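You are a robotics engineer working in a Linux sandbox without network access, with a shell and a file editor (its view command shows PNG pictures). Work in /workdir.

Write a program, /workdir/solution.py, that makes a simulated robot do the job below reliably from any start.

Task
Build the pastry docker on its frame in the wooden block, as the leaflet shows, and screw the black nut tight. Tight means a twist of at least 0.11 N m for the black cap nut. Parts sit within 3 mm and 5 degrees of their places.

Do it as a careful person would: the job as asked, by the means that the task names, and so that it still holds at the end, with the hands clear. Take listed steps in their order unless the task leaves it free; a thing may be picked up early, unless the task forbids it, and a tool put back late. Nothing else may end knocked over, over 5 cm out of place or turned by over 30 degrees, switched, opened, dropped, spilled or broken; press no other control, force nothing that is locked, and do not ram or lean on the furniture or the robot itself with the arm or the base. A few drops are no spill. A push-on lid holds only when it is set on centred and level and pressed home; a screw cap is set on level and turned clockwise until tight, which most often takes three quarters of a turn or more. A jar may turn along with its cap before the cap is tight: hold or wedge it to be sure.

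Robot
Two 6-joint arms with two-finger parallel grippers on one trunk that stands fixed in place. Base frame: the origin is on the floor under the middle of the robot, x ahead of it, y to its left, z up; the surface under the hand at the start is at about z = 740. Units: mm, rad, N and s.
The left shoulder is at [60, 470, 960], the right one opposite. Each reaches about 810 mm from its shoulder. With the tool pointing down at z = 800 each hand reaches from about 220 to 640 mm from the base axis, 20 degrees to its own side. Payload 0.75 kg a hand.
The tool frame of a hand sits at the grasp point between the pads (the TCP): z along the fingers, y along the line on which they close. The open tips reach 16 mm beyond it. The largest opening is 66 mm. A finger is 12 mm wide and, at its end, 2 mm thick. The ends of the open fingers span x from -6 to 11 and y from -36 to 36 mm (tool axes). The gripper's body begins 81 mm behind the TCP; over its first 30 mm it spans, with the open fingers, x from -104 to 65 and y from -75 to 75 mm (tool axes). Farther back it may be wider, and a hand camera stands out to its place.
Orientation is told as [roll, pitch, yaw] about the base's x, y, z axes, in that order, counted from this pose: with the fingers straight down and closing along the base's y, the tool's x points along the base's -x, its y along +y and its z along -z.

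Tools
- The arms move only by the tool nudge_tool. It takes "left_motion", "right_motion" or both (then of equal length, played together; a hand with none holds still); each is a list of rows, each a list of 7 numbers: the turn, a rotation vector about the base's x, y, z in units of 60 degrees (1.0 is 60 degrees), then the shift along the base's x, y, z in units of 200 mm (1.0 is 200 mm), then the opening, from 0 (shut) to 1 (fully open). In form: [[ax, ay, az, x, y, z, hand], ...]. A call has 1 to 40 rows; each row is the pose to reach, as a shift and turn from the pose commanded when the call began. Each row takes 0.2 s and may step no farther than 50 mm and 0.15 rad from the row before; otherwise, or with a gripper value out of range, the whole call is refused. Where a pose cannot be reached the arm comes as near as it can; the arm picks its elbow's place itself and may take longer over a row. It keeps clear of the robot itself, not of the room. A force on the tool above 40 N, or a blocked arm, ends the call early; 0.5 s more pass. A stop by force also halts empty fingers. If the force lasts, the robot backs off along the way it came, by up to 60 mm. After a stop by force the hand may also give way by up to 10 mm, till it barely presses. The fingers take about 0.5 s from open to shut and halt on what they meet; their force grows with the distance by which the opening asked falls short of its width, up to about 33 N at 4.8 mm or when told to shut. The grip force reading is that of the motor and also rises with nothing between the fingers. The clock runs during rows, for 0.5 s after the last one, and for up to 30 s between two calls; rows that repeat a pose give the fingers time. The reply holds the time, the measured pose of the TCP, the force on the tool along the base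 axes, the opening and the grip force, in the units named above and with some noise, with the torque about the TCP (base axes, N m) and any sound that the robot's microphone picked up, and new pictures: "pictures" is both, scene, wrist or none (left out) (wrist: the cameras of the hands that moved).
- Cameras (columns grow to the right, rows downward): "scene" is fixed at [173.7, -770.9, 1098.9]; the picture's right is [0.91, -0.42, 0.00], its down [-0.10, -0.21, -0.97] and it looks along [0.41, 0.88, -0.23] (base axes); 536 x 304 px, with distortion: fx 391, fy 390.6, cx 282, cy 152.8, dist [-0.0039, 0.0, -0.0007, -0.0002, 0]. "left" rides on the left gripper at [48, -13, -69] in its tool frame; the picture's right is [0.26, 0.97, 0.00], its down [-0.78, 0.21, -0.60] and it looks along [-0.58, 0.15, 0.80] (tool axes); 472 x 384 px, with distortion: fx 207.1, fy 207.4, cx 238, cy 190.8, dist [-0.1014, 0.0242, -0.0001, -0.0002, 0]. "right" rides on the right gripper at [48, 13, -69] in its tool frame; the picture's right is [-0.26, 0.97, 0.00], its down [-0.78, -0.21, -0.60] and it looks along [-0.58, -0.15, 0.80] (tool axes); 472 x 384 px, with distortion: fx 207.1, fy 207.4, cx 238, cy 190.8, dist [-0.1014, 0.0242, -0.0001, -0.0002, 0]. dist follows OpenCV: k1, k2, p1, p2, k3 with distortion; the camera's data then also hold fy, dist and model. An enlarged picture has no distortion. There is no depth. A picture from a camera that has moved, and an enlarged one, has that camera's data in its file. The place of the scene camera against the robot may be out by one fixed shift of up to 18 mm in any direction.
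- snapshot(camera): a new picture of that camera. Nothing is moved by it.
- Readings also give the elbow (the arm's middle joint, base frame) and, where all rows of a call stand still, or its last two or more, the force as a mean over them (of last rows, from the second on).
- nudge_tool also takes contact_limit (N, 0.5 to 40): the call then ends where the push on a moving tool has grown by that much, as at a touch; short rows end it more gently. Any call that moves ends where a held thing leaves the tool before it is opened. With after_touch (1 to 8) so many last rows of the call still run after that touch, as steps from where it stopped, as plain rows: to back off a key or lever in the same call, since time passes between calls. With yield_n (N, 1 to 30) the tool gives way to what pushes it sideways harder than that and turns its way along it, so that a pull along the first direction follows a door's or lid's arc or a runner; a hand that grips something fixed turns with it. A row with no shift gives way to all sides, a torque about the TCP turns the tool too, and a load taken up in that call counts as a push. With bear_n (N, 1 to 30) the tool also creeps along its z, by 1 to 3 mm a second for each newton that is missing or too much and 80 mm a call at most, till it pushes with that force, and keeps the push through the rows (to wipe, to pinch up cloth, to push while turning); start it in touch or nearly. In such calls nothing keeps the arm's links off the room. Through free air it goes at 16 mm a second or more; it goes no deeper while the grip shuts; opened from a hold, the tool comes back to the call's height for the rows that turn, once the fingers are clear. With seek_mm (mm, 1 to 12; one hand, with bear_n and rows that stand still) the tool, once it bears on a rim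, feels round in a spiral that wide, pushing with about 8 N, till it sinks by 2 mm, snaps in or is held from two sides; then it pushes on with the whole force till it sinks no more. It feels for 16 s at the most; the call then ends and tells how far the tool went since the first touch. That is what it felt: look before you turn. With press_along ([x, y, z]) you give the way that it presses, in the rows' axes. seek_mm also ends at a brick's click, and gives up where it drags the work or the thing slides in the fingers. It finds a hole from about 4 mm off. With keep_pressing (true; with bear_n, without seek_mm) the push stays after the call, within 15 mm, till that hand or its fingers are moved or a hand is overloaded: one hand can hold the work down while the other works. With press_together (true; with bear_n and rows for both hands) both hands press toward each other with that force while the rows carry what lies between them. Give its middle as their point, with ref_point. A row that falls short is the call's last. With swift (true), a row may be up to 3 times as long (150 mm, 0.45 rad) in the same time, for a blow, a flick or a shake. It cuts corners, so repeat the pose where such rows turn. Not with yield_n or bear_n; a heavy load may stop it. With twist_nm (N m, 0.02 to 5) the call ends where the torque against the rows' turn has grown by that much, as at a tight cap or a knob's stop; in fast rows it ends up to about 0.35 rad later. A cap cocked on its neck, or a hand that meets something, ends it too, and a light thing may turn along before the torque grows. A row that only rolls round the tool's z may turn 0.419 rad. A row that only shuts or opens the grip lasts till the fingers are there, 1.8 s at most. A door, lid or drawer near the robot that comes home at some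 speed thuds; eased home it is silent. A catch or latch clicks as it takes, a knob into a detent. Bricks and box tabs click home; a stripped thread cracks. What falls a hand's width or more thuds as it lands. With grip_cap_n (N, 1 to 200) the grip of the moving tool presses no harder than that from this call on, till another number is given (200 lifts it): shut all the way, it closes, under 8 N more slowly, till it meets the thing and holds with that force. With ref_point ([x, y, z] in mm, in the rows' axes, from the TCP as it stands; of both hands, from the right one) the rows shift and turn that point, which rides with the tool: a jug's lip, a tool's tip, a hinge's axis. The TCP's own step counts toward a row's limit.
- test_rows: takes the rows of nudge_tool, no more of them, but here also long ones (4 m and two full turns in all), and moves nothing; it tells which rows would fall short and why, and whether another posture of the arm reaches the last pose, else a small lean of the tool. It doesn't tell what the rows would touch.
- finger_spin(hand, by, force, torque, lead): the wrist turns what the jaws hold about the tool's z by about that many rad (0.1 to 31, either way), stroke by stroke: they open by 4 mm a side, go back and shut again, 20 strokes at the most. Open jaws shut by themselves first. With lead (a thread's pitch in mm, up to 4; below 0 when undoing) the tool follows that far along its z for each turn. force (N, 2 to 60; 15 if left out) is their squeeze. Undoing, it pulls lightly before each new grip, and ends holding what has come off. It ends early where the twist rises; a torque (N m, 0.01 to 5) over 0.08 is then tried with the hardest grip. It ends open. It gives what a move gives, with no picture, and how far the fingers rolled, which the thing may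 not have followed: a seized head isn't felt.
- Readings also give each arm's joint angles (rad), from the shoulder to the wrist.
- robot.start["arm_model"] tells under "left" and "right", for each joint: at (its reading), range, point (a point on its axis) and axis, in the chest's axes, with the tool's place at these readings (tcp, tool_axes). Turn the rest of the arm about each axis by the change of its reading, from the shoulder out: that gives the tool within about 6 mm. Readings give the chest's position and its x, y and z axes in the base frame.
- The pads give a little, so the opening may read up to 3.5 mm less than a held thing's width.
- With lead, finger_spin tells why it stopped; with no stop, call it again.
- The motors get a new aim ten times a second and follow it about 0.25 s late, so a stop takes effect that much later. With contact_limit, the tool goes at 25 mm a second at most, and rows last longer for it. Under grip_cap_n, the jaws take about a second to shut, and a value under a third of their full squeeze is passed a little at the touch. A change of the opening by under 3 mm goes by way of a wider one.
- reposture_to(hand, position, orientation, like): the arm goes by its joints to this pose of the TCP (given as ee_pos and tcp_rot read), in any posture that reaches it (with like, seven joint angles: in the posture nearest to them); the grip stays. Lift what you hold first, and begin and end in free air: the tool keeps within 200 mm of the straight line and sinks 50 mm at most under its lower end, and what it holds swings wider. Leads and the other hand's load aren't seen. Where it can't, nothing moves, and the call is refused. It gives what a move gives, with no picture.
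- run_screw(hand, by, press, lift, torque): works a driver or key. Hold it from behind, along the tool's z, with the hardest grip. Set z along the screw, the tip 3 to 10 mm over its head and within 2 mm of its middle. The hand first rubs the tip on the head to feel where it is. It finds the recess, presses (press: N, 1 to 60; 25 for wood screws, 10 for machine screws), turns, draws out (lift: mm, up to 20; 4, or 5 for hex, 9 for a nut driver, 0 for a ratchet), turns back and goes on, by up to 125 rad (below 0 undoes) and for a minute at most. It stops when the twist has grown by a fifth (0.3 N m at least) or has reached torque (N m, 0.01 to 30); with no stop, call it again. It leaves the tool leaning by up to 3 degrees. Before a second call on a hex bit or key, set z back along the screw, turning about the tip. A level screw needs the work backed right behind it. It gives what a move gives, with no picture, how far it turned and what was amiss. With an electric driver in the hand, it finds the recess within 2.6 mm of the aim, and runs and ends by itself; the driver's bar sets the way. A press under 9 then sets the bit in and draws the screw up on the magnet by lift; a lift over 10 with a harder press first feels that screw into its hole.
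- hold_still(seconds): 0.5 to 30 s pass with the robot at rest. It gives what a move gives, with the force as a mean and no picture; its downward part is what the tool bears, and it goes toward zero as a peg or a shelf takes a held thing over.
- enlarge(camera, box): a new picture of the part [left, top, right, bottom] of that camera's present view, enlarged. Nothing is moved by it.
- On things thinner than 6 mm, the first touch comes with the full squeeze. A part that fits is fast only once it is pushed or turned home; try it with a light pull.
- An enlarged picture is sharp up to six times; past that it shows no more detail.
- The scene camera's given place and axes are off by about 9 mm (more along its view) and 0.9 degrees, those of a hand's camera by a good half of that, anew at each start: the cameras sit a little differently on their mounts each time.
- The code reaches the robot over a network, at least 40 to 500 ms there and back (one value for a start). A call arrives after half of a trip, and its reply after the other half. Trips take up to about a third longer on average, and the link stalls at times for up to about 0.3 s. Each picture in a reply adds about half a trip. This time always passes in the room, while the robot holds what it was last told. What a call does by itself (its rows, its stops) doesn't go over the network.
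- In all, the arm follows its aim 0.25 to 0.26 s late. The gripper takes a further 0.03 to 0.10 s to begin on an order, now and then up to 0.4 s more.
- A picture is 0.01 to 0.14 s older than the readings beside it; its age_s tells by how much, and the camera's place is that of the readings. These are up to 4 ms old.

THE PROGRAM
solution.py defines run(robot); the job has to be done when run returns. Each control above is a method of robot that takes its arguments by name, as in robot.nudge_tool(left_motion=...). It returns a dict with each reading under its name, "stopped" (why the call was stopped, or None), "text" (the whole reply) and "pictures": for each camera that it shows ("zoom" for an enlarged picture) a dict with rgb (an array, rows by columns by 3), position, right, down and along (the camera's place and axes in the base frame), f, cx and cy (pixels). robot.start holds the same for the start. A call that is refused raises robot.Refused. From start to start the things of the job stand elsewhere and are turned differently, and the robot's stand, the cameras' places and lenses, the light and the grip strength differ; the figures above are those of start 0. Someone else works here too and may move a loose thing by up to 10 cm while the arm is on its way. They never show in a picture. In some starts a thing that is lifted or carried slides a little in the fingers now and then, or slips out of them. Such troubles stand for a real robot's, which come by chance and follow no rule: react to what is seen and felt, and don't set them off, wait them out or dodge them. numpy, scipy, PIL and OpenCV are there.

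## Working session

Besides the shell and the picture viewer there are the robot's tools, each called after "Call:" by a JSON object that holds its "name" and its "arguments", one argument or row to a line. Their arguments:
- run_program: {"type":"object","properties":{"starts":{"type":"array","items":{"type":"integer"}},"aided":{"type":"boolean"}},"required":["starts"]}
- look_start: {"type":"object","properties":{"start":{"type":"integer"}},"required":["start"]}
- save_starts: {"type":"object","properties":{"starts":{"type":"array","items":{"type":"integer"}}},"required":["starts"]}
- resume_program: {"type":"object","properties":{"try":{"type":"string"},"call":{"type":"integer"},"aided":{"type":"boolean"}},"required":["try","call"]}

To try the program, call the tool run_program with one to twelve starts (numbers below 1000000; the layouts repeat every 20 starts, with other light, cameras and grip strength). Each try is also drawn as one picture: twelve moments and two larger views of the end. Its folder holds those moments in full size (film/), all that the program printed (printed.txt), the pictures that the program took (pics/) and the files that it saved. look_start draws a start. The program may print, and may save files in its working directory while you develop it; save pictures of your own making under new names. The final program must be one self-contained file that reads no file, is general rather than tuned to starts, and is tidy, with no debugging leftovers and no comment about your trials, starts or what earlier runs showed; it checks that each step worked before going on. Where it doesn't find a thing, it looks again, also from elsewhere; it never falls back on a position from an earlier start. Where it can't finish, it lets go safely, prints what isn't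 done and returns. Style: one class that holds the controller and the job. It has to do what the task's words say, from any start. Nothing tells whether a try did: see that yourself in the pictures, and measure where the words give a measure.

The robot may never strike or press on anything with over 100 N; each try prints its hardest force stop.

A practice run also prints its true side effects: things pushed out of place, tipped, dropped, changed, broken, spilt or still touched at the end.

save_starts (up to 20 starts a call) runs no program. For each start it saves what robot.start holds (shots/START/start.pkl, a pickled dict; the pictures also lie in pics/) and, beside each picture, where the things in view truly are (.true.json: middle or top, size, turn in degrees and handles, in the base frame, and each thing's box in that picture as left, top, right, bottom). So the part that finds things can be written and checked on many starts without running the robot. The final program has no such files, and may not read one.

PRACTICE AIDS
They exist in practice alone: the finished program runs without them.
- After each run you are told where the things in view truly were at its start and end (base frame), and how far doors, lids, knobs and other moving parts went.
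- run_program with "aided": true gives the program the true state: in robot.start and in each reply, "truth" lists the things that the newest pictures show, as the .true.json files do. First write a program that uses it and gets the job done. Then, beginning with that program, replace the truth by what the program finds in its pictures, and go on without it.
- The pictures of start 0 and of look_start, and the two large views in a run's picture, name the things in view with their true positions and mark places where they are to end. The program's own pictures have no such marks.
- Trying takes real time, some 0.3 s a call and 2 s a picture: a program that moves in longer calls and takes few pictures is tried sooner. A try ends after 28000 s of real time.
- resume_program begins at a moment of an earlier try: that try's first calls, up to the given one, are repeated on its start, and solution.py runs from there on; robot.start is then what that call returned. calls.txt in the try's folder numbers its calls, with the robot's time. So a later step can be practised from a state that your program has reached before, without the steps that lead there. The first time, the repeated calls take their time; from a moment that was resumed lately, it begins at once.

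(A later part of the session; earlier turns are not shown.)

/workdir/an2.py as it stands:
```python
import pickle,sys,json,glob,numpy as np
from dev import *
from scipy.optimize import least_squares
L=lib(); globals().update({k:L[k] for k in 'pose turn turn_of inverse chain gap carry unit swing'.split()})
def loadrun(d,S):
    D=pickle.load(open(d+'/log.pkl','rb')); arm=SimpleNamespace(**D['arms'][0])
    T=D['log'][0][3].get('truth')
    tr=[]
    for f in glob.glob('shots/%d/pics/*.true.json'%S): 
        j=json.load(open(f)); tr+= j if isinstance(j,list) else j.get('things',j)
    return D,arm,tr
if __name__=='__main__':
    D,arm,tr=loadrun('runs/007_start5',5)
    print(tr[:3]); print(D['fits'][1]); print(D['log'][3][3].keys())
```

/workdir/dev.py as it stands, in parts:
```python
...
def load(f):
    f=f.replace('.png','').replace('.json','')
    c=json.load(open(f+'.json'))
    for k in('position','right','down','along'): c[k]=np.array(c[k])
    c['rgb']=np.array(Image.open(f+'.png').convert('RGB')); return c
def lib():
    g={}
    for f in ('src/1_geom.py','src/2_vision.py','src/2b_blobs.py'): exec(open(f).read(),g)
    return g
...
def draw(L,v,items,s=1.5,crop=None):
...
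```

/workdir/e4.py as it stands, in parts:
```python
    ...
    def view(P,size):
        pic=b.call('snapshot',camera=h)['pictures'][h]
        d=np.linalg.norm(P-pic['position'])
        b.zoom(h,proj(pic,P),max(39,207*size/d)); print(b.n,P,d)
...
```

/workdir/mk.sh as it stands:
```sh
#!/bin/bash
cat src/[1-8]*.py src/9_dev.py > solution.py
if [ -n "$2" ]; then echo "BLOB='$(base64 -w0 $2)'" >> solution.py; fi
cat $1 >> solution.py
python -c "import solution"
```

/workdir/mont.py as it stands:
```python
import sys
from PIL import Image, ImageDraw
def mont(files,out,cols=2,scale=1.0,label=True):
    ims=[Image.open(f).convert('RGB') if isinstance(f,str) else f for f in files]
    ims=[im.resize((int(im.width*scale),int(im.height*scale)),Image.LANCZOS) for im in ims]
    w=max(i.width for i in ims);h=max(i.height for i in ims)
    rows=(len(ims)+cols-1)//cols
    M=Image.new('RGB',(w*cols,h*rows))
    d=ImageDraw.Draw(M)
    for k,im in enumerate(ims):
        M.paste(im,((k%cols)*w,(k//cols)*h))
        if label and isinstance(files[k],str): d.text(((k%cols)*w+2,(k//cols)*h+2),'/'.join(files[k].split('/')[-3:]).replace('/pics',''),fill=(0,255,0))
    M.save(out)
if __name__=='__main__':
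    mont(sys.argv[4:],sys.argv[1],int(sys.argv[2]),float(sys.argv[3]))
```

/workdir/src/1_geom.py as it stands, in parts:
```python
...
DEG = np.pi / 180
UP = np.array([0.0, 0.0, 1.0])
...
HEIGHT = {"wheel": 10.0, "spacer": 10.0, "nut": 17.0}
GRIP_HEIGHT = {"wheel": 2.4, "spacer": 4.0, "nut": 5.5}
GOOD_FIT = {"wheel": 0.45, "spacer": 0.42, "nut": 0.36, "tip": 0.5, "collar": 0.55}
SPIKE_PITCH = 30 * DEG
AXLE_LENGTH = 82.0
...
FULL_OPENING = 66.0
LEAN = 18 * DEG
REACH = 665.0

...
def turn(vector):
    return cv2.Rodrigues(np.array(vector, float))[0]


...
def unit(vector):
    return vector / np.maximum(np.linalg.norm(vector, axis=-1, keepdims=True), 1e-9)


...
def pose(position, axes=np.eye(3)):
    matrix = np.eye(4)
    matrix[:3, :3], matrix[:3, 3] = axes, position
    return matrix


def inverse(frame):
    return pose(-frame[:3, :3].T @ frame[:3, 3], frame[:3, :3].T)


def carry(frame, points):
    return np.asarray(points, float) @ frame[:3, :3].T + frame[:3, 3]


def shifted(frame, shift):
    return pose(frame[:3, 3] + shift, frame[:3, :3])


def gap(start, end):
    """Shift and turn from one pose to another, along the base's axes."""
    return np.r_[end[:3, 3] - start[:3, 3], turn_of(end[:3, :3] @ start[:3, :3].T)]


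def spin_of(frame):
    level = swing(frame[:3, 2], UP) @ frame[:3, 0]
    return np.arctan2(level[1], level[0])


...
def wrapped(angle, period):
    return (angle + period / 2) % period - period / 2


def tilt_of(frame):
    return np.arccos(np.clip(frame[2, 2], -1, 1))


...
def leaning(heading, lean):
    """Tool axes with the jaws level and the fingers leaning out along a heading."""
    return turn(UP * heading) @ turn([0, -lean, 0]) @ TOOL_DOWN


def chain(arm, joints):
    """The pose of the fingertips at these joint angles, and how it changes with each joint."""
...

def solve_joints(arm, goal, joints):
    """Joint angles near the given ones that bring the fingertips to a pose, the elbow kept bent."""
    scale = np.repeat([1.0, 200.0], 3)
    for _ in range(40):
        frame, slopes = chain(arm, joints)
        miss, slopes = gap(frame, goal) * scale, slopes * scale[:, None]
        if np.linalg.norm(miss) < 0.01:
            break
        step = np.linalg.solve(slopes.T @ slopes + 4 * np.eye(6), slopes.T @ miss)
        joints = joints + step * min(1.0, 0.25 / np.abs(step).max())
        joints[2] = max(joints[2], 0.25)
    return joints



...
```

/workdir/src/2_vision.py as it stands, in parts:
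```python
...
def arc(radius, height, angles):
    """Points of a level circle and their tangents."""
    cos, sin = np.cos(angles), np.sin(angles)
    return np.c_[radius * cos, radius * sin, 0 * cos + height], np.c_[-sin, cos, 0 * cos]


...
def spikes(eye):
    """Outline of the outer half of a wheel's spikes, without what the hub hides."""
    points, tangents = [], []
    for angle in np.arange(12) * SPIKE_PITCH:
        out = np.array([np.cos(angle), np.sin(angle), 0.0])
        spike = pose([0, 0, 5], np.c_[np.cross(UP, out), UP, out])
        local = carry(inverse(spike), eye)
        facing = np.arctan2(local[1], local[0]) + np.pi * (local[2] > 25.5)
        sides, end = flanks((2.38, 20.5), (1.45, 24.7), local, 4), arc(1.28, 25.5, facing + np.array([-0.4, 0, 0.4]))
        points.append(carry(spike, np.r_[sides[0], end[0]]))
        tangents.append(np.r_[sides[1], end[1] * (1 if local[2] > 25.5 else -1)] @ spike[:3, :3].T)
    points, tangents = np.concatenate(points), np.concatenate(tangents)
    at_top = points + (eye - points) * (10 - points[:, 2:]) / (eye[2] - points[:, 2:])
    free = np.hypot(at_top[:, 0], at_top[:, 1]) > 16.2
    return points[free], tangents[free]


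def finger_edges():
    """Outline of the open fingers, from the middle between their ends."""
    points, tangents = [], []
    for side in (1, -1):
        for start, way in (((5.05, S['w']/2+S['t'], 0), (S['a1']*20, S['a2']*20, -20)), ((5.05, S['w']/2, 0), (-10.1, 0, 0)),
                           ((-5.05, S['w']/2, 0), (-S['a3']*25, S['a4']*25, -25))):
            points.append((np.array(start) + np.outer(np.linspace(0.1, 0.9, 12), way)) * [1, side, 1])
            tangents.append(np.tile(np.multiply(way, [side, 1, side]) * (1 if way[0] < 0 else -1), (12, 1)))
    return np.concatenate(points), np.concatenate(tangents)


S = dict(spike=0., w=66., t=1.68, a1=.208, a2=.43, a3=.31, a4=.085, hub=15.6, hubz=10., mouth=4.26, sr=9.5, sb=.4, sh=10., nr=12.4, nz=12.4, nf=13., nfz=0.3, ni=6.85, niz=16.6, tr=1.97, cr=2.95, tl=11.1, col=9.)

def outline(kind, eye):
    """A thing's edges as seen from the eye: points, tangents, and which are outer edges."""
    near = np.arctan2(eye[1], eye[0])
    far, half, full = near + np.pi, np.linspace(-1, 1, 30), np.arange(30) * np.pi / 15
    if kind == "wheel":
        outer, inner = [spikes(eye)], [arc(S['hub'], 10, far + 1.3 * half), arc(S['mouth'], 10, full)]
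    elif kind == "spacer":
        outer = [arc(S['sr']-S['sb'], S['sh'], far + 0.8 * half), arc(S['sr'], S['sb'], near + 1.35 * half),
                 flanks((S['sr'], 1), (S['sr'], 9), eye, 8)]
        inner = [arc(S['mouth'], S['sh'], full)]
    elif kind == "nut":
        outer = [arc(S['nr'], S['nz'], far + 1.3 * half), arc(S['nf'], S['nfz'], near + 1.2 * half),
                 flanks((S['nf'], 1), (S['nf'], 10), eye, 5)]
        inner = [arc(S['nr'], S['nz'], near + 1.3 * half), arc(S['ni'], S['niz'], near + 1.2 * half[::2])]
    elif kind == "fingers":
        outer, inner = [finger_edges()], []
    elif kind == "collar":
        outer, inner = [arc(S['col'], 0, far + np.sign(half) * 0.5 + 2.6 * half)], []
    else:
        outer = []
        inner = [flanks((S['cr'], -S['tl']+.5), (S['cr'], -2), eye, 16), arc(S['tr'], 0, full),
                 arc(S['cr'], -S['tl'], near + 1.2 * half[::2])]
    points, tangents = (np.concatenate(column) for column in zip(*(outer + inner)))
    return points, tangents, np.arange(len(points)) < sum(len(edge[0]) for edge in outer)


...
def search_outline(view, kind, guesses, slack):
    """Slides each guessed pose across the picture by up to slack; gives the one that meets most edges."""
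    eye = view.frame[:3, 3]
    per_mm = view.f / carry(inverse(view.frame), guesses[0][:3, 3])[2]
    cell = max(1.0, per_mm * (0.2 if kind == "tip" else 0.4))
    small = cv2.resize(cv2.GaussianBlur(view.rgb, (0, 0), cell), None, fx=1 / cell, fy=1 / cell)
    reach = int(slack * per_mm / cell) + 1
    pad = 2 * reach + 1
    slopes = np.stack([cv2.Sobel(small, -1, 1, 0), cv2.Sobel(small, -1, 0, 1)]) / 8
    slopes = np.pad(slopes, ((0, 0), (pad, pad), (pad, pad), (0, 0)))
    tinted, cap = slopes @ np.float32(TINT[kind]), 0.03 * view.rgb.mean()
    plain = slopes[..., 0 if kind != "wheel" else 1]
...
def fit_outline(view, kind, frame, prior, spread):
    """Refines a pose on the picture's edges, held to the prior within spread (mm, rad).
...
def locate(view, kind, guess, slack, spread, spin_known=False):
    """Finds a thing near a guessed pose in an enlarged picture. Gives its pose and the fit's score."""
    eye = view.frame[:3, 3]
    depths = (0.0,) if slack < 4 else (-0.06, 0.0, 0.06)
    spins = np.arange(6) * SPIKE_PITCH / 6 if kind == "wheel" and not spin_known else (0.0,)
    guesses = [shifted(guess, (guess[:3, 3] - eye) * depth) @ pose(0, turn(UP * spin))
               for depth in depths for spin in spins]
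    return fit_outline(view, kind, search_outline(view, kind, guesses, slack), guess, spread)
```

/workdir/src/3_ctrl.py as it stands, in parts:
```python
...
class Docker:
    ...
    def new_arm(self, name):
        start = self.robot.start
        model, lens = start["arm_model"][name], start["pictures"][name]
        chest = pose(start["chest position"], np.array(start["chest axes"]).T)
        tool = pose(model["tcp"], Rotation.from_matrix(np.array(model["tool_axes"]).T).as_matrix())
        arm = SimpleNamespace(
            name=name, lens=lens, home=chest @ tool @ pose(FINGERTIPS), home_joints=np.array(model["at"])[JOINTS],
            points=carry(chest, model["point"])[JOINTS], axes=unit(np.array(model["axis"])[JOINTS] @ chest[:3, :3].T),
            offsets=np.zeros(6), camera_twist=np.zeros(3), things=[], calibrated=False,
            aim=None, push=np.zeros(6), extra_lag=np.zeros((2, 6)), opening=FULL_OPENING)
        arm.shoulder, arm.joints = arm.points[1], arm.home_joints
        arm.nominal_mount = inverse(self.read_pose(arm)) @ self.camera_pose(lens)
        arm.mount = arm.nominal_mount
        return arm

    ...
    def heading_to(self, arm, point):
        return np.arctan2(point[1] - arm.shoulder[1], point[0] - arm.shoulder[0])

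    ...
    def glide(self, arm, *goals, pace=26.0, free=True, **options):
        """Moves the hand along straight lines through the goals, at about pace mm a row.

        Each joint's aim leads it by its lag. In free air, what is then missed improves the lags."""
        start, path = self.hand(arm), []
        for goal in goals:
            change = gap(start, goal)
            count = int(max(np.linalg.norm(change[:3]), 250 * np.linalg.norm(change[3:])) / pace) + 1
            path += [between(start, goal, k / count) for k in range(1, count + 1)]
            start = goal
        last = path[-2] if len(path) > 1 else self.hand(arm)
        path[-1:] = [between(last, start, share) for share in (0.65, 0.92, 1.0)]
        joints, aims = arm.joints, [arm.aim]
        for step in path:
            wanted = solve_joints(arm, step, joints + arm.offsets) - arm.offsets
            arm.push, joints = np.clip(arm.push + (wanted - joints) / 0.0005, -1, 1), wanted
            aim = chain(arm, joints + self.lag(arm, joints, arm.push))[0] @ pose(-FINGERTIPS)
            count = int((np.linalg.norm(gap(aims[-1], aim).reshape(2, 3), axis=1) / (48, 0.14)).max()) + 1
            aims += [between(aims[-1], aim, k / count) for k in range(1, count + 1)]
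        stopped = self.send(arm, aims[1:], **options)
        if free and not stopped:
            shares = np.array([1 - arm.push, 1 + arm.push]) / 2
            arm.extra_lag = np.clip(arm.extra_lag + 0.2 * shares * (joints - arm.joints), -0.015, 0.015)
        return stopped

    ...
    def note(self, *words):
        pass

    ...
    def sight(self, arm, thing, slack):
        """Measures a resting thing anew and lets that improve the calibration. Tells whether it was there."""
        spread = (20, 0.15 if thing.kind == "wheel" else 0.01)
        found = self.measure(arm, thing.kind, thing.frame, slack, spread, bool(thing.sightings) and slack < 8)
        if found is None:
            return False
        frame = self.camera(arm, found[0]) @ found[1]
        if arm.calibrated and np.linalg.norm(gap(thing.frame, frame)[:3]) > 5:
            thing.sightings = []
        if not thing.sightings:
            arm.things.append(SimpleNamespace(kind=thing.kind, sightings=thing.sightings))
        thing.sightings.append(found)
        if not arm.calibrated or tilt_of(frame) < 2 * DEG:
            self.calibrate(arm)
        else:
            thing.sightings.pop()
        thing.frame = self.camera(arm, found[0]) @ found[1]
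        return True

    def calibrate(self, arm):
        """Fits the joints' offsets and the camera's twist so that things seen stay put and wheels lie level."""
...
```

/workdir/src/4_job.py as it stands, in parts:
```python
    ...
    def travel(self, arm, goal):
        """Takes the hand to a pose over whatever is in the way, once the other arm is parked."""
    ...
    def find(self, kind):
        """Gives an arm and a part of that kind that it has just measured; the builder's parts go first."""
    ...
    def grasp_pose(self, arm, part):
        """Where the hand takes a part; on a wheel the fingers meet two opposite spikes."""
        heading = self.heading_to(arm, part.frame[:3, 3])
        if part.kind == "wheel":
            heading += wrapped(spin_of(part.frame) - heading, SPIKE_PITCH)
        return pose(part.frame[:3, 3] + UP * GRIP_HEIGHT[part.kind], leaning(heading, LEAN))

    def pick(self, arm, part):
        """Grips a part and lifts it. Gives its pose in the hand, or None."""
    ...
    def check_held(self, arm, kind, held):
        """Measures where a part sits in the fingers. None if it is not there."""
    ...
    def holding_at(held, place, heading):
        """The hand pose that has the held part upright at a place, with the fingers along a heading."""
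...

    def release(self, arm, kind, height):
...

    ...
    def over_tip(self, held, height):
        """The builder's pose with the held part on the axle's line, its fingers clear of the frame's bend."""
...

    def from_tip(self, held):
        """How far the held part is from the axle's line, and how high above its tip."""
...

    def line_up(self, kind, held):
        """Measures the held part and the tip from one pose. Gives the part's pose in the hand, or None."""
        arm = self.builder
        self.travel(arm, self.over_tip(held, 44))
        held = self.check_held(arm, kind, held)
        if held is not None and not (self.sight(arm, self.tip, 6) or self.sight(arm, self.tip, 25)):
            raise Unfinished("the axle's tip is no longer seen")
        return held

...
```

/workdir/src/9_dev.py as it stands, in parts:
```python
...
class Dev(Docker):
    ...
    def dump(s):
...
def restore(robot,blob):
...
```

View /workdir/v/a.png

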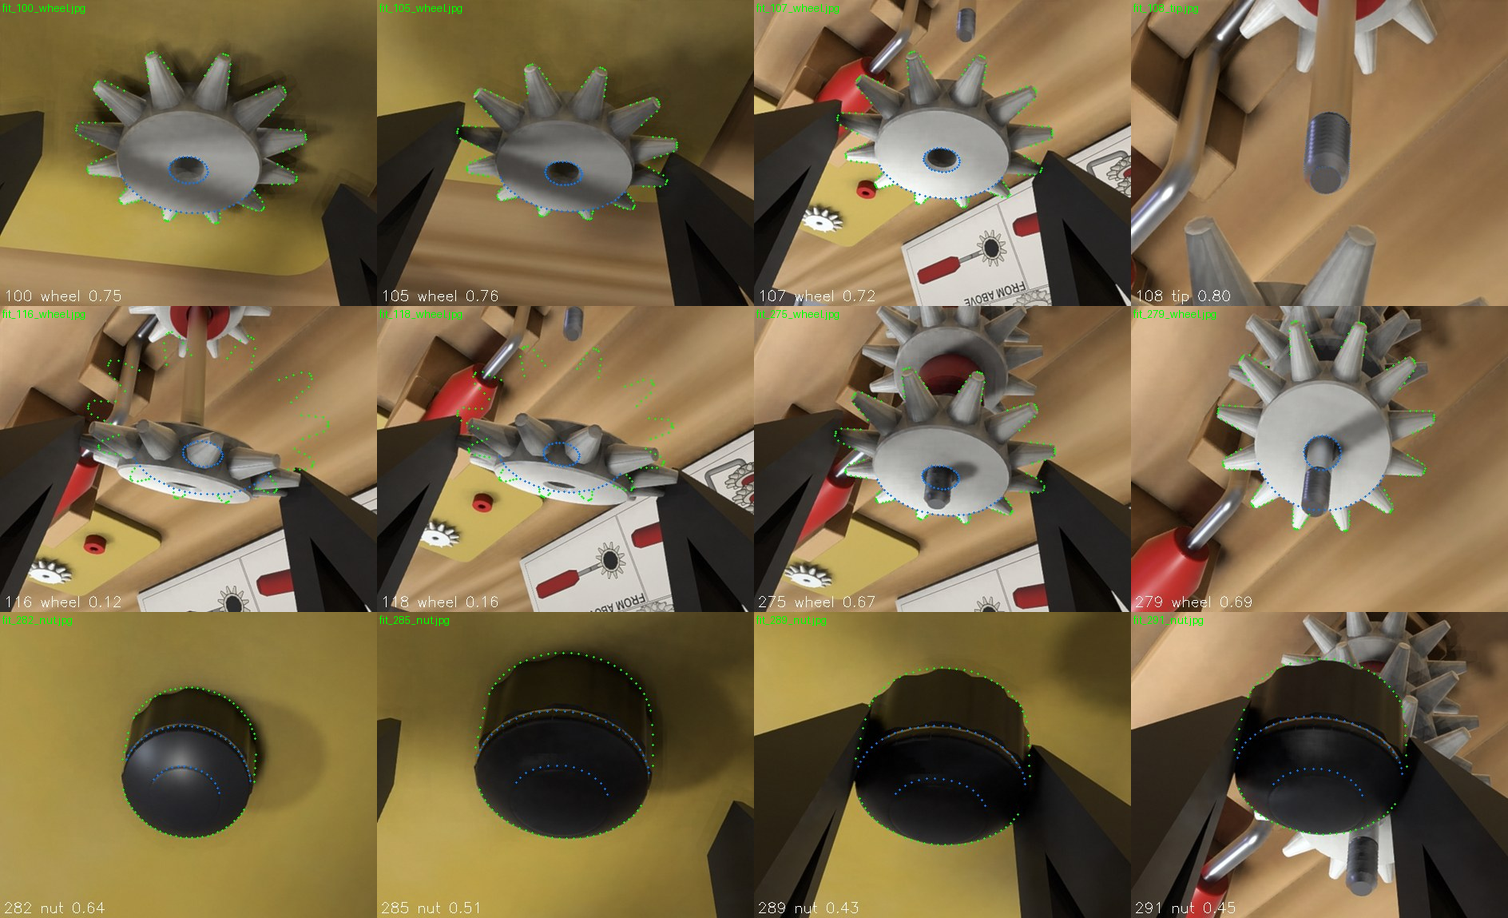

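```bash
cd /workdir && python - <<'EOF'
from dev import *
ims=[]
for f in ['runs/007_start10/raw_054.png','runs/007_start10/raw_056.png','runs/007_start10/raw_058.png','runs/010_start12/raw_285.png','runs/010_start12/raw_289.png','runs/007_start5/raw_058.png']:
    a=np.array(Image.open(f)).astype(float)/255
    a=(np.clip(a*1.5,0,1)**.55*255).astype('uint8')
    ims.append(Image.fromarray(a).crop((66,22,406,362)))
mont(ims,'v/a.png',3,1.6)
EOF
```

```text
(no output)
```

View /workdir/v/a.png

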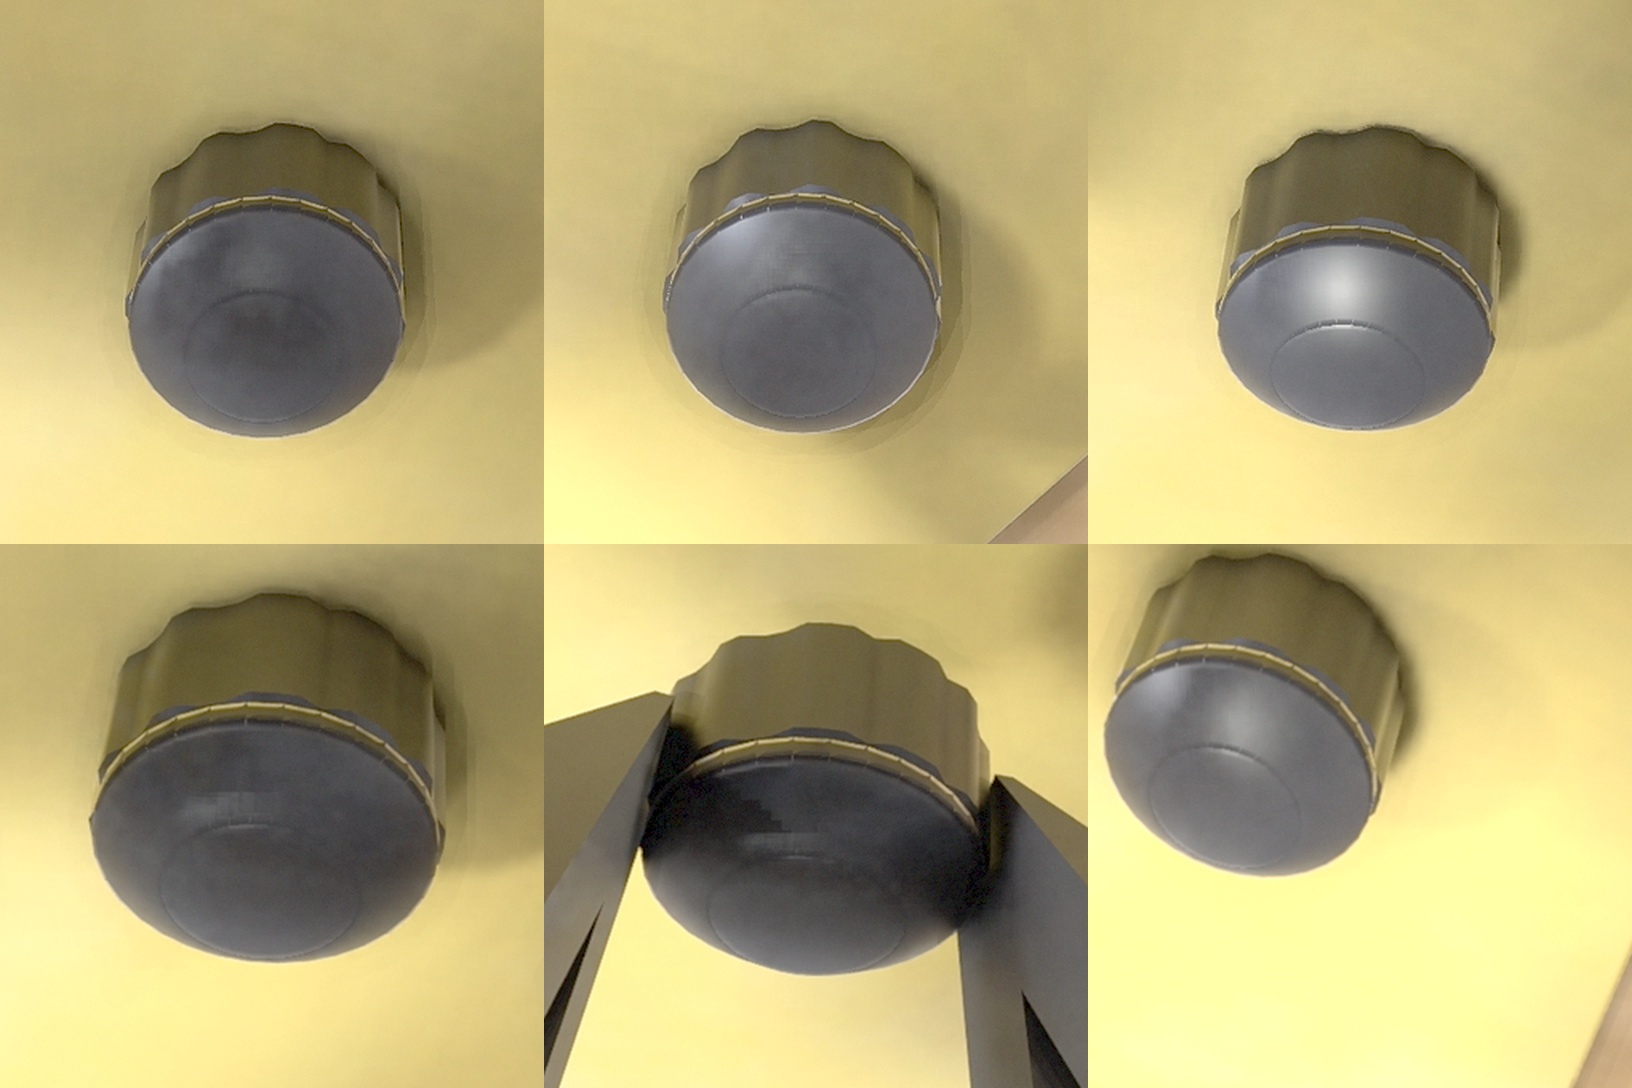

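```bash
cd /workdir && python - <<'EOF'
p='src/2_vision.py'; s=open(p).read()
a=s.index('    elif kind == "nut":'); b=s.index('    elif kind == "fingers":')
s=s[:a]+'''    elif kind == "nut":
        outer = [dome(eye, far + 1.25 * half), lobes(0, near + 1.25 * np.linspace(-1, 1, 44))]
        inner = [arc(S['nr'], S['nz'], near + 1.3 * half), arc(S['ni'], S['niz'], near + 1.0 * half[::4])]
'''+s[b:]
s=s.replace('''def finger_edges():''','''def lobes(height, angles):
    """Points and tangents of the nut's lobed rim."""
    out, along = arc(1, 0, angles)
    radius, slope = S['nf'] + S['nl'] * np.cos(10 * angles), -10 * S['nl'] * np.sin(10 * angles)
    return out * radius[:, None] + UP * (height + S['nfz']), along * radius[:, None] + out * slope[:, None]


def dome(eye, angles):
    """Points and tangents where the line of sight grazes the nut's dome."""
    out, along = arc(1, 0, angles)
    rise = np.clip(np.arctan2(10 - out @ eye, eye[2] - 15), S['d0'], np.arccos(S['ni'] / S['dr']))
    return out * S['dr'] * np.cos(rise)[:, None] + np.outer(S['dc'] + S['dr'] * np.sin(rise), UP), along


def finger_edges():''')
s=s.replace("nf=13., nfz=0.3,","nf=12.5, nl=.5, nfz=0., d0=.646, dr=15.5, dc=3.08,")
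s=s.replace('''    spins = np.arange(6) * SPIKE_PITCH / 6 if kind == "wheel" and not spin_known else (0.0,)''','''    spins = np.arange(6) * PITCH[kind] / 6 if kind in PITCH and not spin_known else (0.0,)''')
s=s.replace("np.arange(12) * SPIKE_PITCH","np.arange(12) * PITCH[\"wheel\"]")
open(p,'w').write(s)
p='src/1_geom.py'; s=open(p).read()
s=s.replace("SPIKE_PITCH = 30 * DEG",'PITCH = {"wheel": 30 * DEG, "nut": 36 * DEG}')
open(p,'w').write(s)
for p in('src/3_ctrl.py','src/4_job.py'):
    s=open(p).read(); open(p,'w').write(s.replace("SPIKE_PITCH",'PITCH["wheel"]'))
EOF
cat > an6.py <<'EOF'
from an2 import *
from scipy.optimize import minimize
S=L['S']; DEG=np.pi/180
def rawview(d,f,cam): return SimpleNamespace(rgb=np.float32(Image.open('%s/raw_%03d.png'%(d,f['n']))),frame=cam,f=f['f'],centre=f['centre'],k1=0,k2=0)
items=[]
for d,off,tw,z in(('runs/007_start10',[0.04,0.25,-0.5,0.02,0.59,-0.58],[-0.33,-0.61,-0.43],749),('runs/007_start5',[-2.35,-1.15,1.77,6.9,-2.22,2.45],[.92,-.56,.84],749),('runs/010_start12',None,None,None)):
    D=pickle.load(open(d+'/log.pkl','rb')); arm=SimpleNamespace(**D['arms'][0])
    for f in D['fits']:
        if f['kind']!='nut': continue
        cam=f['cam'] if off is None else chain(arm,f['joints']+np.radians(off))[0]@pose(0,turn(np.radians(tw)))@arm.mount
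        F=cam@inverse(f['cam'])@f['frame']; v=rawview(d,f,cam)
        if f['n']==291: continue
        G,sc=L['locate'](v,'nut',pose(F[:3,3]),3,(20,.002)); items.append([v,G,z])
def show():
    for v,G,z in items:
        H,sc=L['fit_outline'](v,'nut',G,pose(G[:3,3]),(20,.1)); print(G[:3,3],H[:3,3],np.degrees(H[:2,2]),round(sc,2))
show()
names='nr nz nf nl nfz ni niz d0 dr dc'.split()
imgs=[cv2.GaussianBlur(v.rgb,(0,0),.9) for v,_,_ in items]
for it in range(8):
    targets=[]
    for (v,G,z),im in zip(items,imgs):
        pts,px,nrm,ac,outer=L['traced'](v,'nut',G); o,c=L['edge_offsets'](im,L['TINT']['nut'],px,ac,outer,5 if it<3 else 3); targets.append((px+ac*o[:,None],ac,c))
    def res(x):
        S.update(zip(names,x[:10])); r=[]
        for k,((v,G,z),(t,ac,c)) in enumerate(zip(items,targets)):
            y=x[10+4*k:14+4*k]; H=pose(G[:3,3]+y[:3],turn([0,0,y[3]])@G[:3,:3])
            r.append(((L['traced'](v,'nut',H)[1]-t)*ac).sum(1)*np.sqrt(c))
            if z: r.append([(H[2,3]-z)/.5])
        r.append([(x[4])/.02,(x[2]+x[3]-13)/.1,(x[6]-17)/.5])
        return np.concatenate(r)
    s=least_squares(res,np.r_[[S[n] for n in names],np.zeros(4*len(items))],loss='cauchy',f_scale=.8,max_nfev=8)
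    res(s.x)
    for k,itx in enumerate(items):
        y=s.x[10+4*k:14+4*k]; G=itx[1]; itx[1]=pose(G[:3,3]+y[:3],turn([0,0,y[3]])@G[:3,:3])
    print(round(s.cost),dict(zip(names,s.x[:10].round(3).tolist())))
show()
mont([draw(L,v,[('nut',G)],1.5,460) for v,G,z in items[:4]+items[-4:]],'v/a.png',4)
EOF
python an6.py
```

```text
[517.67 296.16 752.62] [519.63 295.83 750.41] [-2.21  0.3 ] 0.56
[517.56 296.02 752.02] [519.6  295.77 749.94] [-2.59 -0.04] 0.59
[518.17 294.83 751.87] [520.07 295.76 749.72] [-2.27 -1.02] 0.59
[517.14 296.31 750.85] [517.3  296.26 750.78] [-0.15  0.3 ] 0.5
[508.99 285.52 750.6 ] [509.55 285.35 750.04] [-1.33 -0.18] 0.5
[510.18 285.36 750.29] [511.26 285.15 749.36] [-2.54  0.23] 0.54
[510.37 284.88 749.73] [511.33 285.29 748.74] [-2.04 -0.88] 0.63
[508.05 285.57 750.72] [509.27 285.09 749.9 ] [-1.42  0.43] 0.43
[514.3  308.47 752.98] [515.64 308.17 751.52] [-1.88  0.1 ] 0.62
[514.12 307.94 751.76] [514.85 307.77 751.25] [-1.59  0.97] 0.44
[516.33 305.94 776.15] [518.25 305.56 774.98] [-3.8   1.83] 0.39
198 {'nr': 12.067, 'nz': 11.654, 'nf': 12.44, 'nl': 0.366, 'nfz': 0.007, 'ni': 6.861, 'niz': 16.716, 'd0': 0.694, 'dr': 16.15, 'dc': 2.141}
188 {'nr': 12.071, 'nz': 11.644, 'nf': 12.423, 'nl': 0.347, 'nfz': 0.013, 'ni': 6.852, 'niz': 16.723, 'd0': 0.722, 'dr': 16.16, 'dc': 2.148}
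139 {'nr': 12.227, 'nz': 11.516, 'nf': 12.57, 'nl': 0.272, 'nfz': 0.001, 'ni': 7.066, 'niz': 17.131, 'd0': 0.809, 'dr': 17.807, 'dc': 0.175}
67 {'nr': 12.249, 'nz': 11.441, 'nf': 12.595, 'nl': 0.286, 'nfz': -0.0, 'ni': 7.078, 'niz': 17.092, 'd0': 0.842, 'dr': 18.489, 'dc': -0.81}
61 {'nr': 12.238, 'nz': 11.411, 'nf': 12.581, 'nl': 0.296, 'nfz': -0.0, 'ni': 7.115, 'niz': 17.188, 'd0': 0.854, 'dr': 18.73, 'dc': -1.136}
58 {'nr': 12.233, 'nz': 11.392, 'nf': 12.568, 'nl': 0.305, 'nfz': -0.0, 'ni': 7.113, 'niz': 17.14, 'd0': 0.853, 'dr': 18.703, 'dc': -1.113}
54 {'nr': 12.23, 'nz': 11.386, 'nf': 12.568, 'nl': 0.297, 'nfz': -0.001, 'ni': 7.158, 'niz': 17.24, 'd0': 0.852, 'dr': 18.685, 'dc': -1.089}
53 {'nr': 12.222, 'nz': 11.399, 'nf': 12.544, 'nl': 0.311, 'nfz': -0.001, 'ni': 7.169, 'niz': 17.289, 'd0': 0.86, 'dr': 18.835, 'dc': -1.268}
[519.78 295.81 749.56] [519.73 295.86 749.66] [-0.04 -0.19] 0.72
[519.36 295.76 749.57] [519.32 295.8  749.62] [-0.04 -0.24] 0.65
[519.94 295.69 749.25] [520.05 295.71 749.16] [-0.27  0.07] 0.69
[519.76 295.92 748.87] [519.8  295.96 748.85] [-0.15 -0.21] 0.66
[510.83 284.92 747.88] [510.68 285.08 748.07] [ 0.09 -0.52] 0.66
[511.1  285.13 748.92] [511.07 285.2  748.95] [ 0.02 -0.3 ] 0.65
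[511.24 285.26 748.25] [511.2  285.28 748.26] [ 0.09 -0.06] 0.66
[510.49 284.69 748.56] [510.63 284.69 748.44] [-0.15 -0.13] 0.63
[516.2  308.   750.24] [515.78 308.15 750.69] [ 0.47 -0.38] 0.68
[515.08 307.95 750.97] [515.01 307.98 751.02] [ 0.06 -0.07] 0.59
[516.85 306.19 776.03] [517.5  306.07 775.63] [-1.73  0.59] 0.54
```

View /workdir/v/a.png

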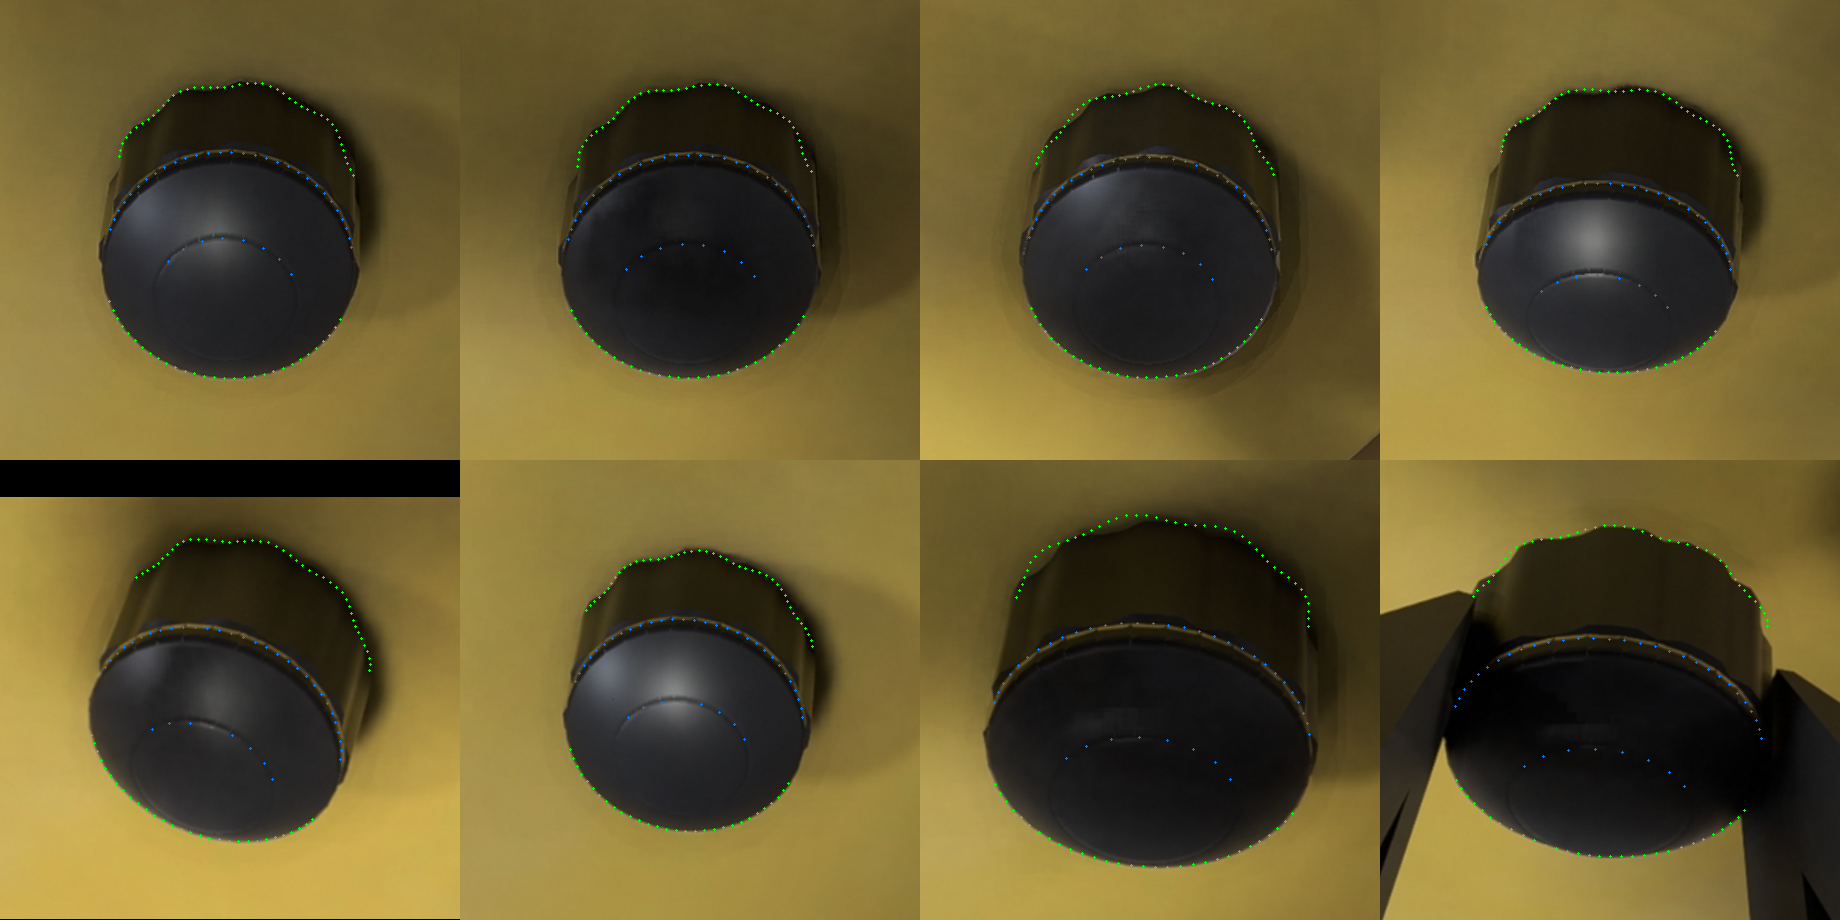

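```bash
cd /workdir && python - <<'EOF'
p='src/2_vision.py'; s=open(p).read()
a=s.index('    spins = np.arange(6) * PITCH[kind]')
s=s[:a]+'''    spins = np.arange(6) * PITCH[kind] / 6 if kind == "wheel" and not spin_known else (0.0,)
    found = search_outline(view, kind, [shifted(guess, (guess[:3, 3] - eye) * depth) @ pose(0, turn(UP * spin))
                                        for depth in depths for spin in spins], slack)
    spins = np.arange(5) * PITCH[kind] / 5 if kind == "nut" else (0.0,)
    return max((fit_outline(view, kind, found @ pose(0, turn(UP * spin)), guess, spread) for spin in spins),
               key=lambda fit: fit[1])
'''
s=s.replace("nr=12.4, nz=12.4, nf=12.5, nl=.5, nfz=0., d0=.646, dr=15.5, dc=3.08, ni=6.85, niz=16.6","nr=12.22, nz=11.4, nf=12.55, nl=.42, nfz=0., d0=.855, dr=18.7, dc=-1.15, ni=7.12, niz=17.15")
open(p,'w').write(s)
EOF
grep -n "^S =" src/2_vision.py; python an6.py | tail -14
```

```text
85:S = dict(spike=0., w=66., t=1.68, a1=.208, a2=.43, a3=.31, a4=.085, hub=15.6, hubz=10., mouth=4.26, sr=9.5, sb=.4, sh=10., nr=12.22, nz=11.4, nf=12.55, nl=.42, nfz=0., d0=.855, dr=18.7, dc=-1.15, ni=7.12, niz=17.15, tr=1.97, cr=2.95, tl=11.1, col=9.)
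56 {'nr': 12.233, 'nz': 11.426, 'nf': 12.526, 'nl': 0.324, 'nfz': -0.0, 'ni': 7.101, 'niz': 17.16, 'd0': 0.837, 'dr': 18.346, 'dc': -0.616}
55 {'nr': 12.23, 'nz': 11.474, 'nf': 12.494, 'nl': 0.337, 'nfz': -0.0, 'ni': 7.09, 'niz': 17.178, 'd0': 0.83, 'dr': 18.186, 'dc': -0.377}
53 {'nr': 12.242, 'nz': 11.402, 'nf': 12.545, 'nl': 0.339, 'nfz': -0.0, 'ni': 7.113, 'niz': 17.138, 'd0': 0.832, 'dr': 18.267, 'dc': -0.541}
[519.8  295.81 749.57] [519.75 295.87 749.66] [-0.07 -0.24] 0.68
[519.32 295.75 749.64] [519.41 295.77 749.55] [-0.14 -0.13] 0.68
[519.96 295.71 749.25] [520.08 295.7  749.16] [-0.31  0.14] 0.68
[519.77 295.93 748.88] [519.84 295.98 748.83] [-0.13 -0.24] 0.65
[510.8  284.94 747.96] [510.76 285.04 748.01] [ 0.06 -0.42] 0.69
[511.14 285.13 748.92] [511.08 285.21 748.97] [ 0.03 -0.33] 0.71
[511.23 285.26 748.29] [511.21 285.26 748.29] [0.1  0.03] 0.7
[510.54 284.69 748.54] [510.66 284.68 748.45] [-0.19 -0.13] 0.59
[516.16 308.   750.3 ] [515.7  308.19 750.81] [ 0.55 -0.51] 0.67
[515.09 307.97 750.98] [515.67 307.96 750.54] [-0.59 -0.14] 0.57
[515.66 306.38 776.82] [515.79 306.34 776.74] [-0.13  0.22] 0.55
```

```bash
cd /workdir && python - <<'EOF'
p='src/2_vision.py'; s=open(p).read()
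s=s.replace("nr=12.22, nz=11.4, nf=12.55, nl=.42, nfz=0., d0=.855, dr=18.7, dc=-1.15, ni=7.12, niz=17.15","nr=12.24, nz=11.42, nf=12.54, nl=.36, nfz=0., d0=.835, dr=18.3, dc=-.57, ni=7.11, niz=17.15")
s=s.replace("per_mm = view.f / carry(inverse(view.frame), guesses[0][:3, 3])[2]","per_mm = view.f / max(carry(inverse(view.frame), guesses[0][:3, 3])[2], 80)")
open(p,'w').write(s)
p='src/1_geom.py'; s=open(p).read()
s=s.replace("LEAN = 18 * DEG\nREACH = 665.0","LEAN = 24 * DEG\nREACH = 675.0\nWRIST_REACH = 584.0")
s=s.replace('''def solve_joints(''','''def within_reach(arm, goal):
    """The goal, with the fingers leaning farther out if the wrist would not get there otherwise."""
    for _ in range(60):
        wrist = carry(goal, arm.wrist) - arm.shoulder
        if np.linalg.norm(wrist) < WRIST_REACH:
            break
        goal = pose(goal[:3, 3], turn(unit(np.cross(wrist, UP)) * 0.5 * DEG) @ goal[:3, :3])
    return goal


def solve_joints(''')
s=s.replace('GRIP_HEIGHT = {"wheel": 2.4, "spacer": 4.0, "nut": 5.5}','GRIP_HEIGHT = {"wheel": 2.4, "spacer": 3.4, "nut": 5.0}')
open(p,'w').write(s)
p='src/3_ctrl.py'; s=open(p).read()
s=s.replace("        arm.nominal_mount = inverse(","        arm.wrist = carry(inverse(arm.home), arm.points[4])\n        arm.nominal_mount = inverse(")
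s=s.replace("wanted = solve_joints(arm, step, joints + arm.offsets)","wanted = solve_joints(arm, within_reach(arm, step), joints + arm.offsets)")
s=s.replace('''        if arm.calibrated and np.linalg.norm(gap(thing.frame, frame)[:3]) > 5:
            thing.sightings = []
        if not thing.sightings:
            arm.things.append(SimpleNamespace(kind=thing.kind, sightings=thing.sightings))
        thing.sightings.append(found)
        if not arm.calibrated or tilt_of(frame) < 2 * DEG:
            self.calibrate(arm)
        else:
            thing.sightings.pop()
''','''        if arm.calibrated and np.linalg.norm(gap(thing.frame, frame)[:3]) > 4:
            thing.sightings = []
        if not arm.calibrated or tilt_of(frame) < 2 * DEG:
            if not thing.sightings:
                arm.things.append(SimpleNamespace(kind=thing.kind, sightings=thing.sightings))
            thing.sightings.append(found)
            if thing.kind == "wheel" or len(thing.sightings) > 1:
                self.calibrate(arm)
''')
open(p,'w').write(s)
p='src/4_job.py'; s=open(p).read()
s=s.replace('wrapped(spin_of(part.frame) - heading,','wrapped(spin_of(part.frame) + S["spike"] - heading,')
s=s.replace('''        if held is not None and not (self.sight''','''        self.tip.sightings = []
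        if held is not None and not (self.sight''')
open(p,'w').write(s)
EOF
python - <<'EOF'
from an2 import *
arm=SimpleNamespace(**pickle.load(open('runs/008_start5/log.pkl','rb'))['arms'][0])
print(arm.points,carry(inverse(arm.home),arm.points[4]),carry(inverse(arm.home),arm.points[5]))
EOF
ls runs/010_start12/state*
cat > x5.py <<'EOF'
def run(robot):
    d=restore(robot,BLOB); arm=d.builder
    for a in d.arms: a.wrist=carry(inverse(a.home), a.points[4])
    try:
        for sp,gh in ((15,2.4),(0,2.4),(15,2.0)):
            S['spike']=sp*DEG; GRIP_HEIGHT['wheel']=gh
            a,part=d.find('wheel'); place=part.frame[:3,3].copy()
            held=d.pick(arm,part); d.note('PICKED',sp,d.reading['left_grip_width'],held is not None and np.degrees(wrapped(spin_of(pose(0,leaning(0,LEAN))@held),30*DEG)))
            if held is None: d.release(arm,'wheel',800); d.spotted.append(part); continue
            held=d.line_up('wheel',held)
            for off in (3.5,7):
                g=lambda h: shifted(d.over_tip(held,h),-off*np.array([.4,-.92,0]))
                d.glide(arm,g(5)); d.glide(arm,g(-8),pace=3,free=False); d.from_tip(held)
                d.glide(arm,g(30)); h2=d.check_held(arm,'wheel',held)
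            hd=d.heading_to(arm,place)
            d.travel(arm,d.holding_at(held,place+UP*20,hd)); d.glide(arm,d.holding_at(held,place-UP*3,hd),pace=6,free=False)
            d.release(arm,'wheel',800); d.spotted.append(part)
    finally: d.dump()
EOF
./mk.sh x5.py runs/010_start12/state_042_axle.z
```

```text
[[  59.71  470.12  912.1 ]
 [  59.71  470.12  960.2 ]
 [ 139.75  370.46 1238.1 ]
 [ 264.71  214.81 1225.7 ]
 [ 327.25  137.03 1219.5 ]
 [ 325.74  138.73 1114.8 ]] [  -3.49    0.04 -215.75] [  -3.36   -0.01 -111.02]
runs/010_start12/state_042_axle.z
runs/010_start12/state_072_level0.z
runs/010_start12/state_094_level1.z
runs/010_start12/state_118_level2.z
runs/010_start12/state_166_level3.z
runs/010_start12/state_197_level4.z
runs/010_start12/state_240_level5.z
runs/010_start12/state_279_level6.z
runs/010_start12/state_292_nut.z
```

Call:
{"name": "resume_program", "arguments": {
  "try": "010_start12",
  "call": 42,
  "aided": true
}}

```text
start 12: the program ran to its end; ended at 182 s after 78 calls; force stops 0; side effects: none; picture: runs/011_start12/film.png
truly, at the start (base frame, mm): spiked wheel middle [508.0, 210.0, 754.0], turned -90.0 degrees; red spacer middle [625.0, -179.0, 754.0], turned -88.0 degrees; spiked wheel middle [510.0, -193.0, 754.0], turned -76.0 degrees; red spacer middle [621.0, 205.0, 754.0], turned -90.0 degrees; spiked wheel middle [616.0, 292.0, 754.0], turned -70.0 degrees; red spacer middle [509.0, -281.0, 754.0], turned -88.0 degrees; spiked wheel middle [618.0, -269.0, 754.0], turned -81.0 degrees; black cap nut middle [511.0, 298.0, 757.0], turned -90.0 degrees; docker frame middle [536.0, -13.0, 817.0], turned -90.0 degrees; yellow cutting board middle [567.0, -231.0, 744.0], turned -88.0 degrees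; wooden assembly block middle [536.0, 0.0, 783.0], turned -90.0 degrees
truly, at the end (base frame, mm): spiked wheel middle [532.0, 205.0, 754.0], turned -133.0 degrees; red spacer middle [625.0, -179.0, 754.0], turned -88.0 degrees; spiked wheel middle [510.0, -193.0, 754.0], turned -76.0 degrees; red spacer middle [631.0, 202.0, 754.0], turned -89.0 degrees; spiked wheel middle [624.0, 288.0, 754.0], turned -68.0 degrees; red spacer middle [509.0, -281.0, 754.0], turned -88.0 degrees; spiked wheel middle [618.0, -269.0, 754.0], turned -81.0 degrees; black cap nut middle [518.0, 290.0, 757.0], turned -88.0 degrees; yellow cutting board middle [576.0, 246.0, 744.0], turned -88.0 degrees; wooden assembly block middle [536.0, 0.0, 783.0], turned -90.0 degrees; docker frame middle [536.0, -13.0, 817.0], turned -91.0 degrees; yellow cutting board middle [567.0, -231.0, 744.0], turned -88.0 degrees; docker leaflet middle [824.0, -55.0, 873.0], turned -91.0 degrees
  -0.08] score 0.65
[70 106s] calibration [ 0.    0.16  0.08 -4.    0.23 -0.98  0.32  0.05  0.06] rms 0.8
[73 111s] seen wheel [518.63 222.01 748.64] axis [ 0.09 -0.04] score 0.75
[73 111s] calibration [ 0.    0.12 -0.01 -4.01  0.31 -0.96  0.33  0.09  0.07] rms 0.77
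[74 113s] settle [ 0.09  0.64 -0.22] [ 0.13 -0.1   0.1 ]
[77 116s] seen wheel [520.97 219.56 778.41] axis [-1.67 -4.57] score 0.67
[77 116s] held [0.12 0.5  0.35] axis [-0.41 -0.09 -0.91] width 49.7
[77 116s] PICKED 0 49.7 0.5
[79 121s] seen wheel [545.52  78.29 909.41] axis [ 0.12 -0.1 ] score 0.59
[79 121s] held [0.13 0.51 0.43] axis [-0.41 -0.08 -0.91] width 49.5
[80 121s] seen tip [547.42  77.71 865.68] axis [1.01 0.06] score 0.78
[82 125s] from tip [-2.02  2.79 -7.66]
[84 126s] seen wheel [547.77  81.47 894.11] axis [ 0.1  -0.15] score 0.63
[84 126s] held [0.25 0.48 0.28] axis [-0.41 -0.08 -0.91] width 49.4
[86 130s] from tip [0.27 6.72 2.37]
[88 132s] seen wheel [545.11  83.5  892.66] axis [1.85 4.  ] score 0.63
[88 132s] held [0.58 0.14 3.12] axis [-0.36 -0.02 -0.93] width 50.0
[94 143s] scan [('wheel', [624.0, 309.0]), ('wheel', [531.0, 218.0]), ('spacer', [636.0, 216.0]), ('nut', [519.0, 306.0])]
[95 143s] seen wheel [528.6  219.22 748.76] axis [0.1  0.01] score 0.61
[95 143s] calibration [ 0.    0.11 -0.   -4.01  0.3  -0.98  0.34  0.08  0.07] rms 0.76
[98 148s] seen wheel [528.07 219.39 748.36] axis [ 0.06 -0.13] score 0.76
[98 148s] calibration [ 0.   -0.01  0.08 -4.02  0.31 -0.94  0.34  0.1   0.07] rms 0.74
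[99 151s] settle [-2.64  1.7  -2.59] [ 0.33  0.29 -0.19]
[100 152s] settle [-2.66  1.93 -1.6 ] [0.3  0.57 0.19]
[101 153s] settle [-1.05  0.95 -1.51] [-0.05  0.25  0.22]
[102 154s] settle [-1.17  0.96 -1.46] [ 0.32  0.22 -0.  ]
[105 157s] seen wheel [528.98 222.92 777.77] axis [-1.04 -6.11] score 0.67
[105 157s] held [ 1.8   0.66 -0.31] axis [-0.43 -0.11 -0.9 ] width 48.0
[105 157s] PICKED 15 48.0 -14.51
[107 162s] seen wheel [545.74  77.18 909.59] axis [ 0.45 -0.59] score 0.57
[107 162s] held [1.59 0.69 0.18] axis [-0.44 -0.11 -0.89] width 48.0
[108 162s] seen tip [546.61  78.82 866.15] axis [ 1.01 -0.02] score 0.87
[110 166s] from tip [1.43 2.87 0.09]
[112 168s] seen wheel [547.21  81.9  896.48] axis [-0.34  0.07] score 0.65
[112 168s] held [ 1.76  0.67 -0.1 ] axis [-0.43 -0.11 -0.89] width 48.0
[114 172s] from tip [-0.48  6.02  0.  ]
[116 173s] seen wheel [544.99  85.34 895.59] axis [-0.  -0.2] score 0.58
[116 173s] held [ 1.9   0.63 -0.3 ] axis [-0.43 -0.11 -0.89] width 48.0
```

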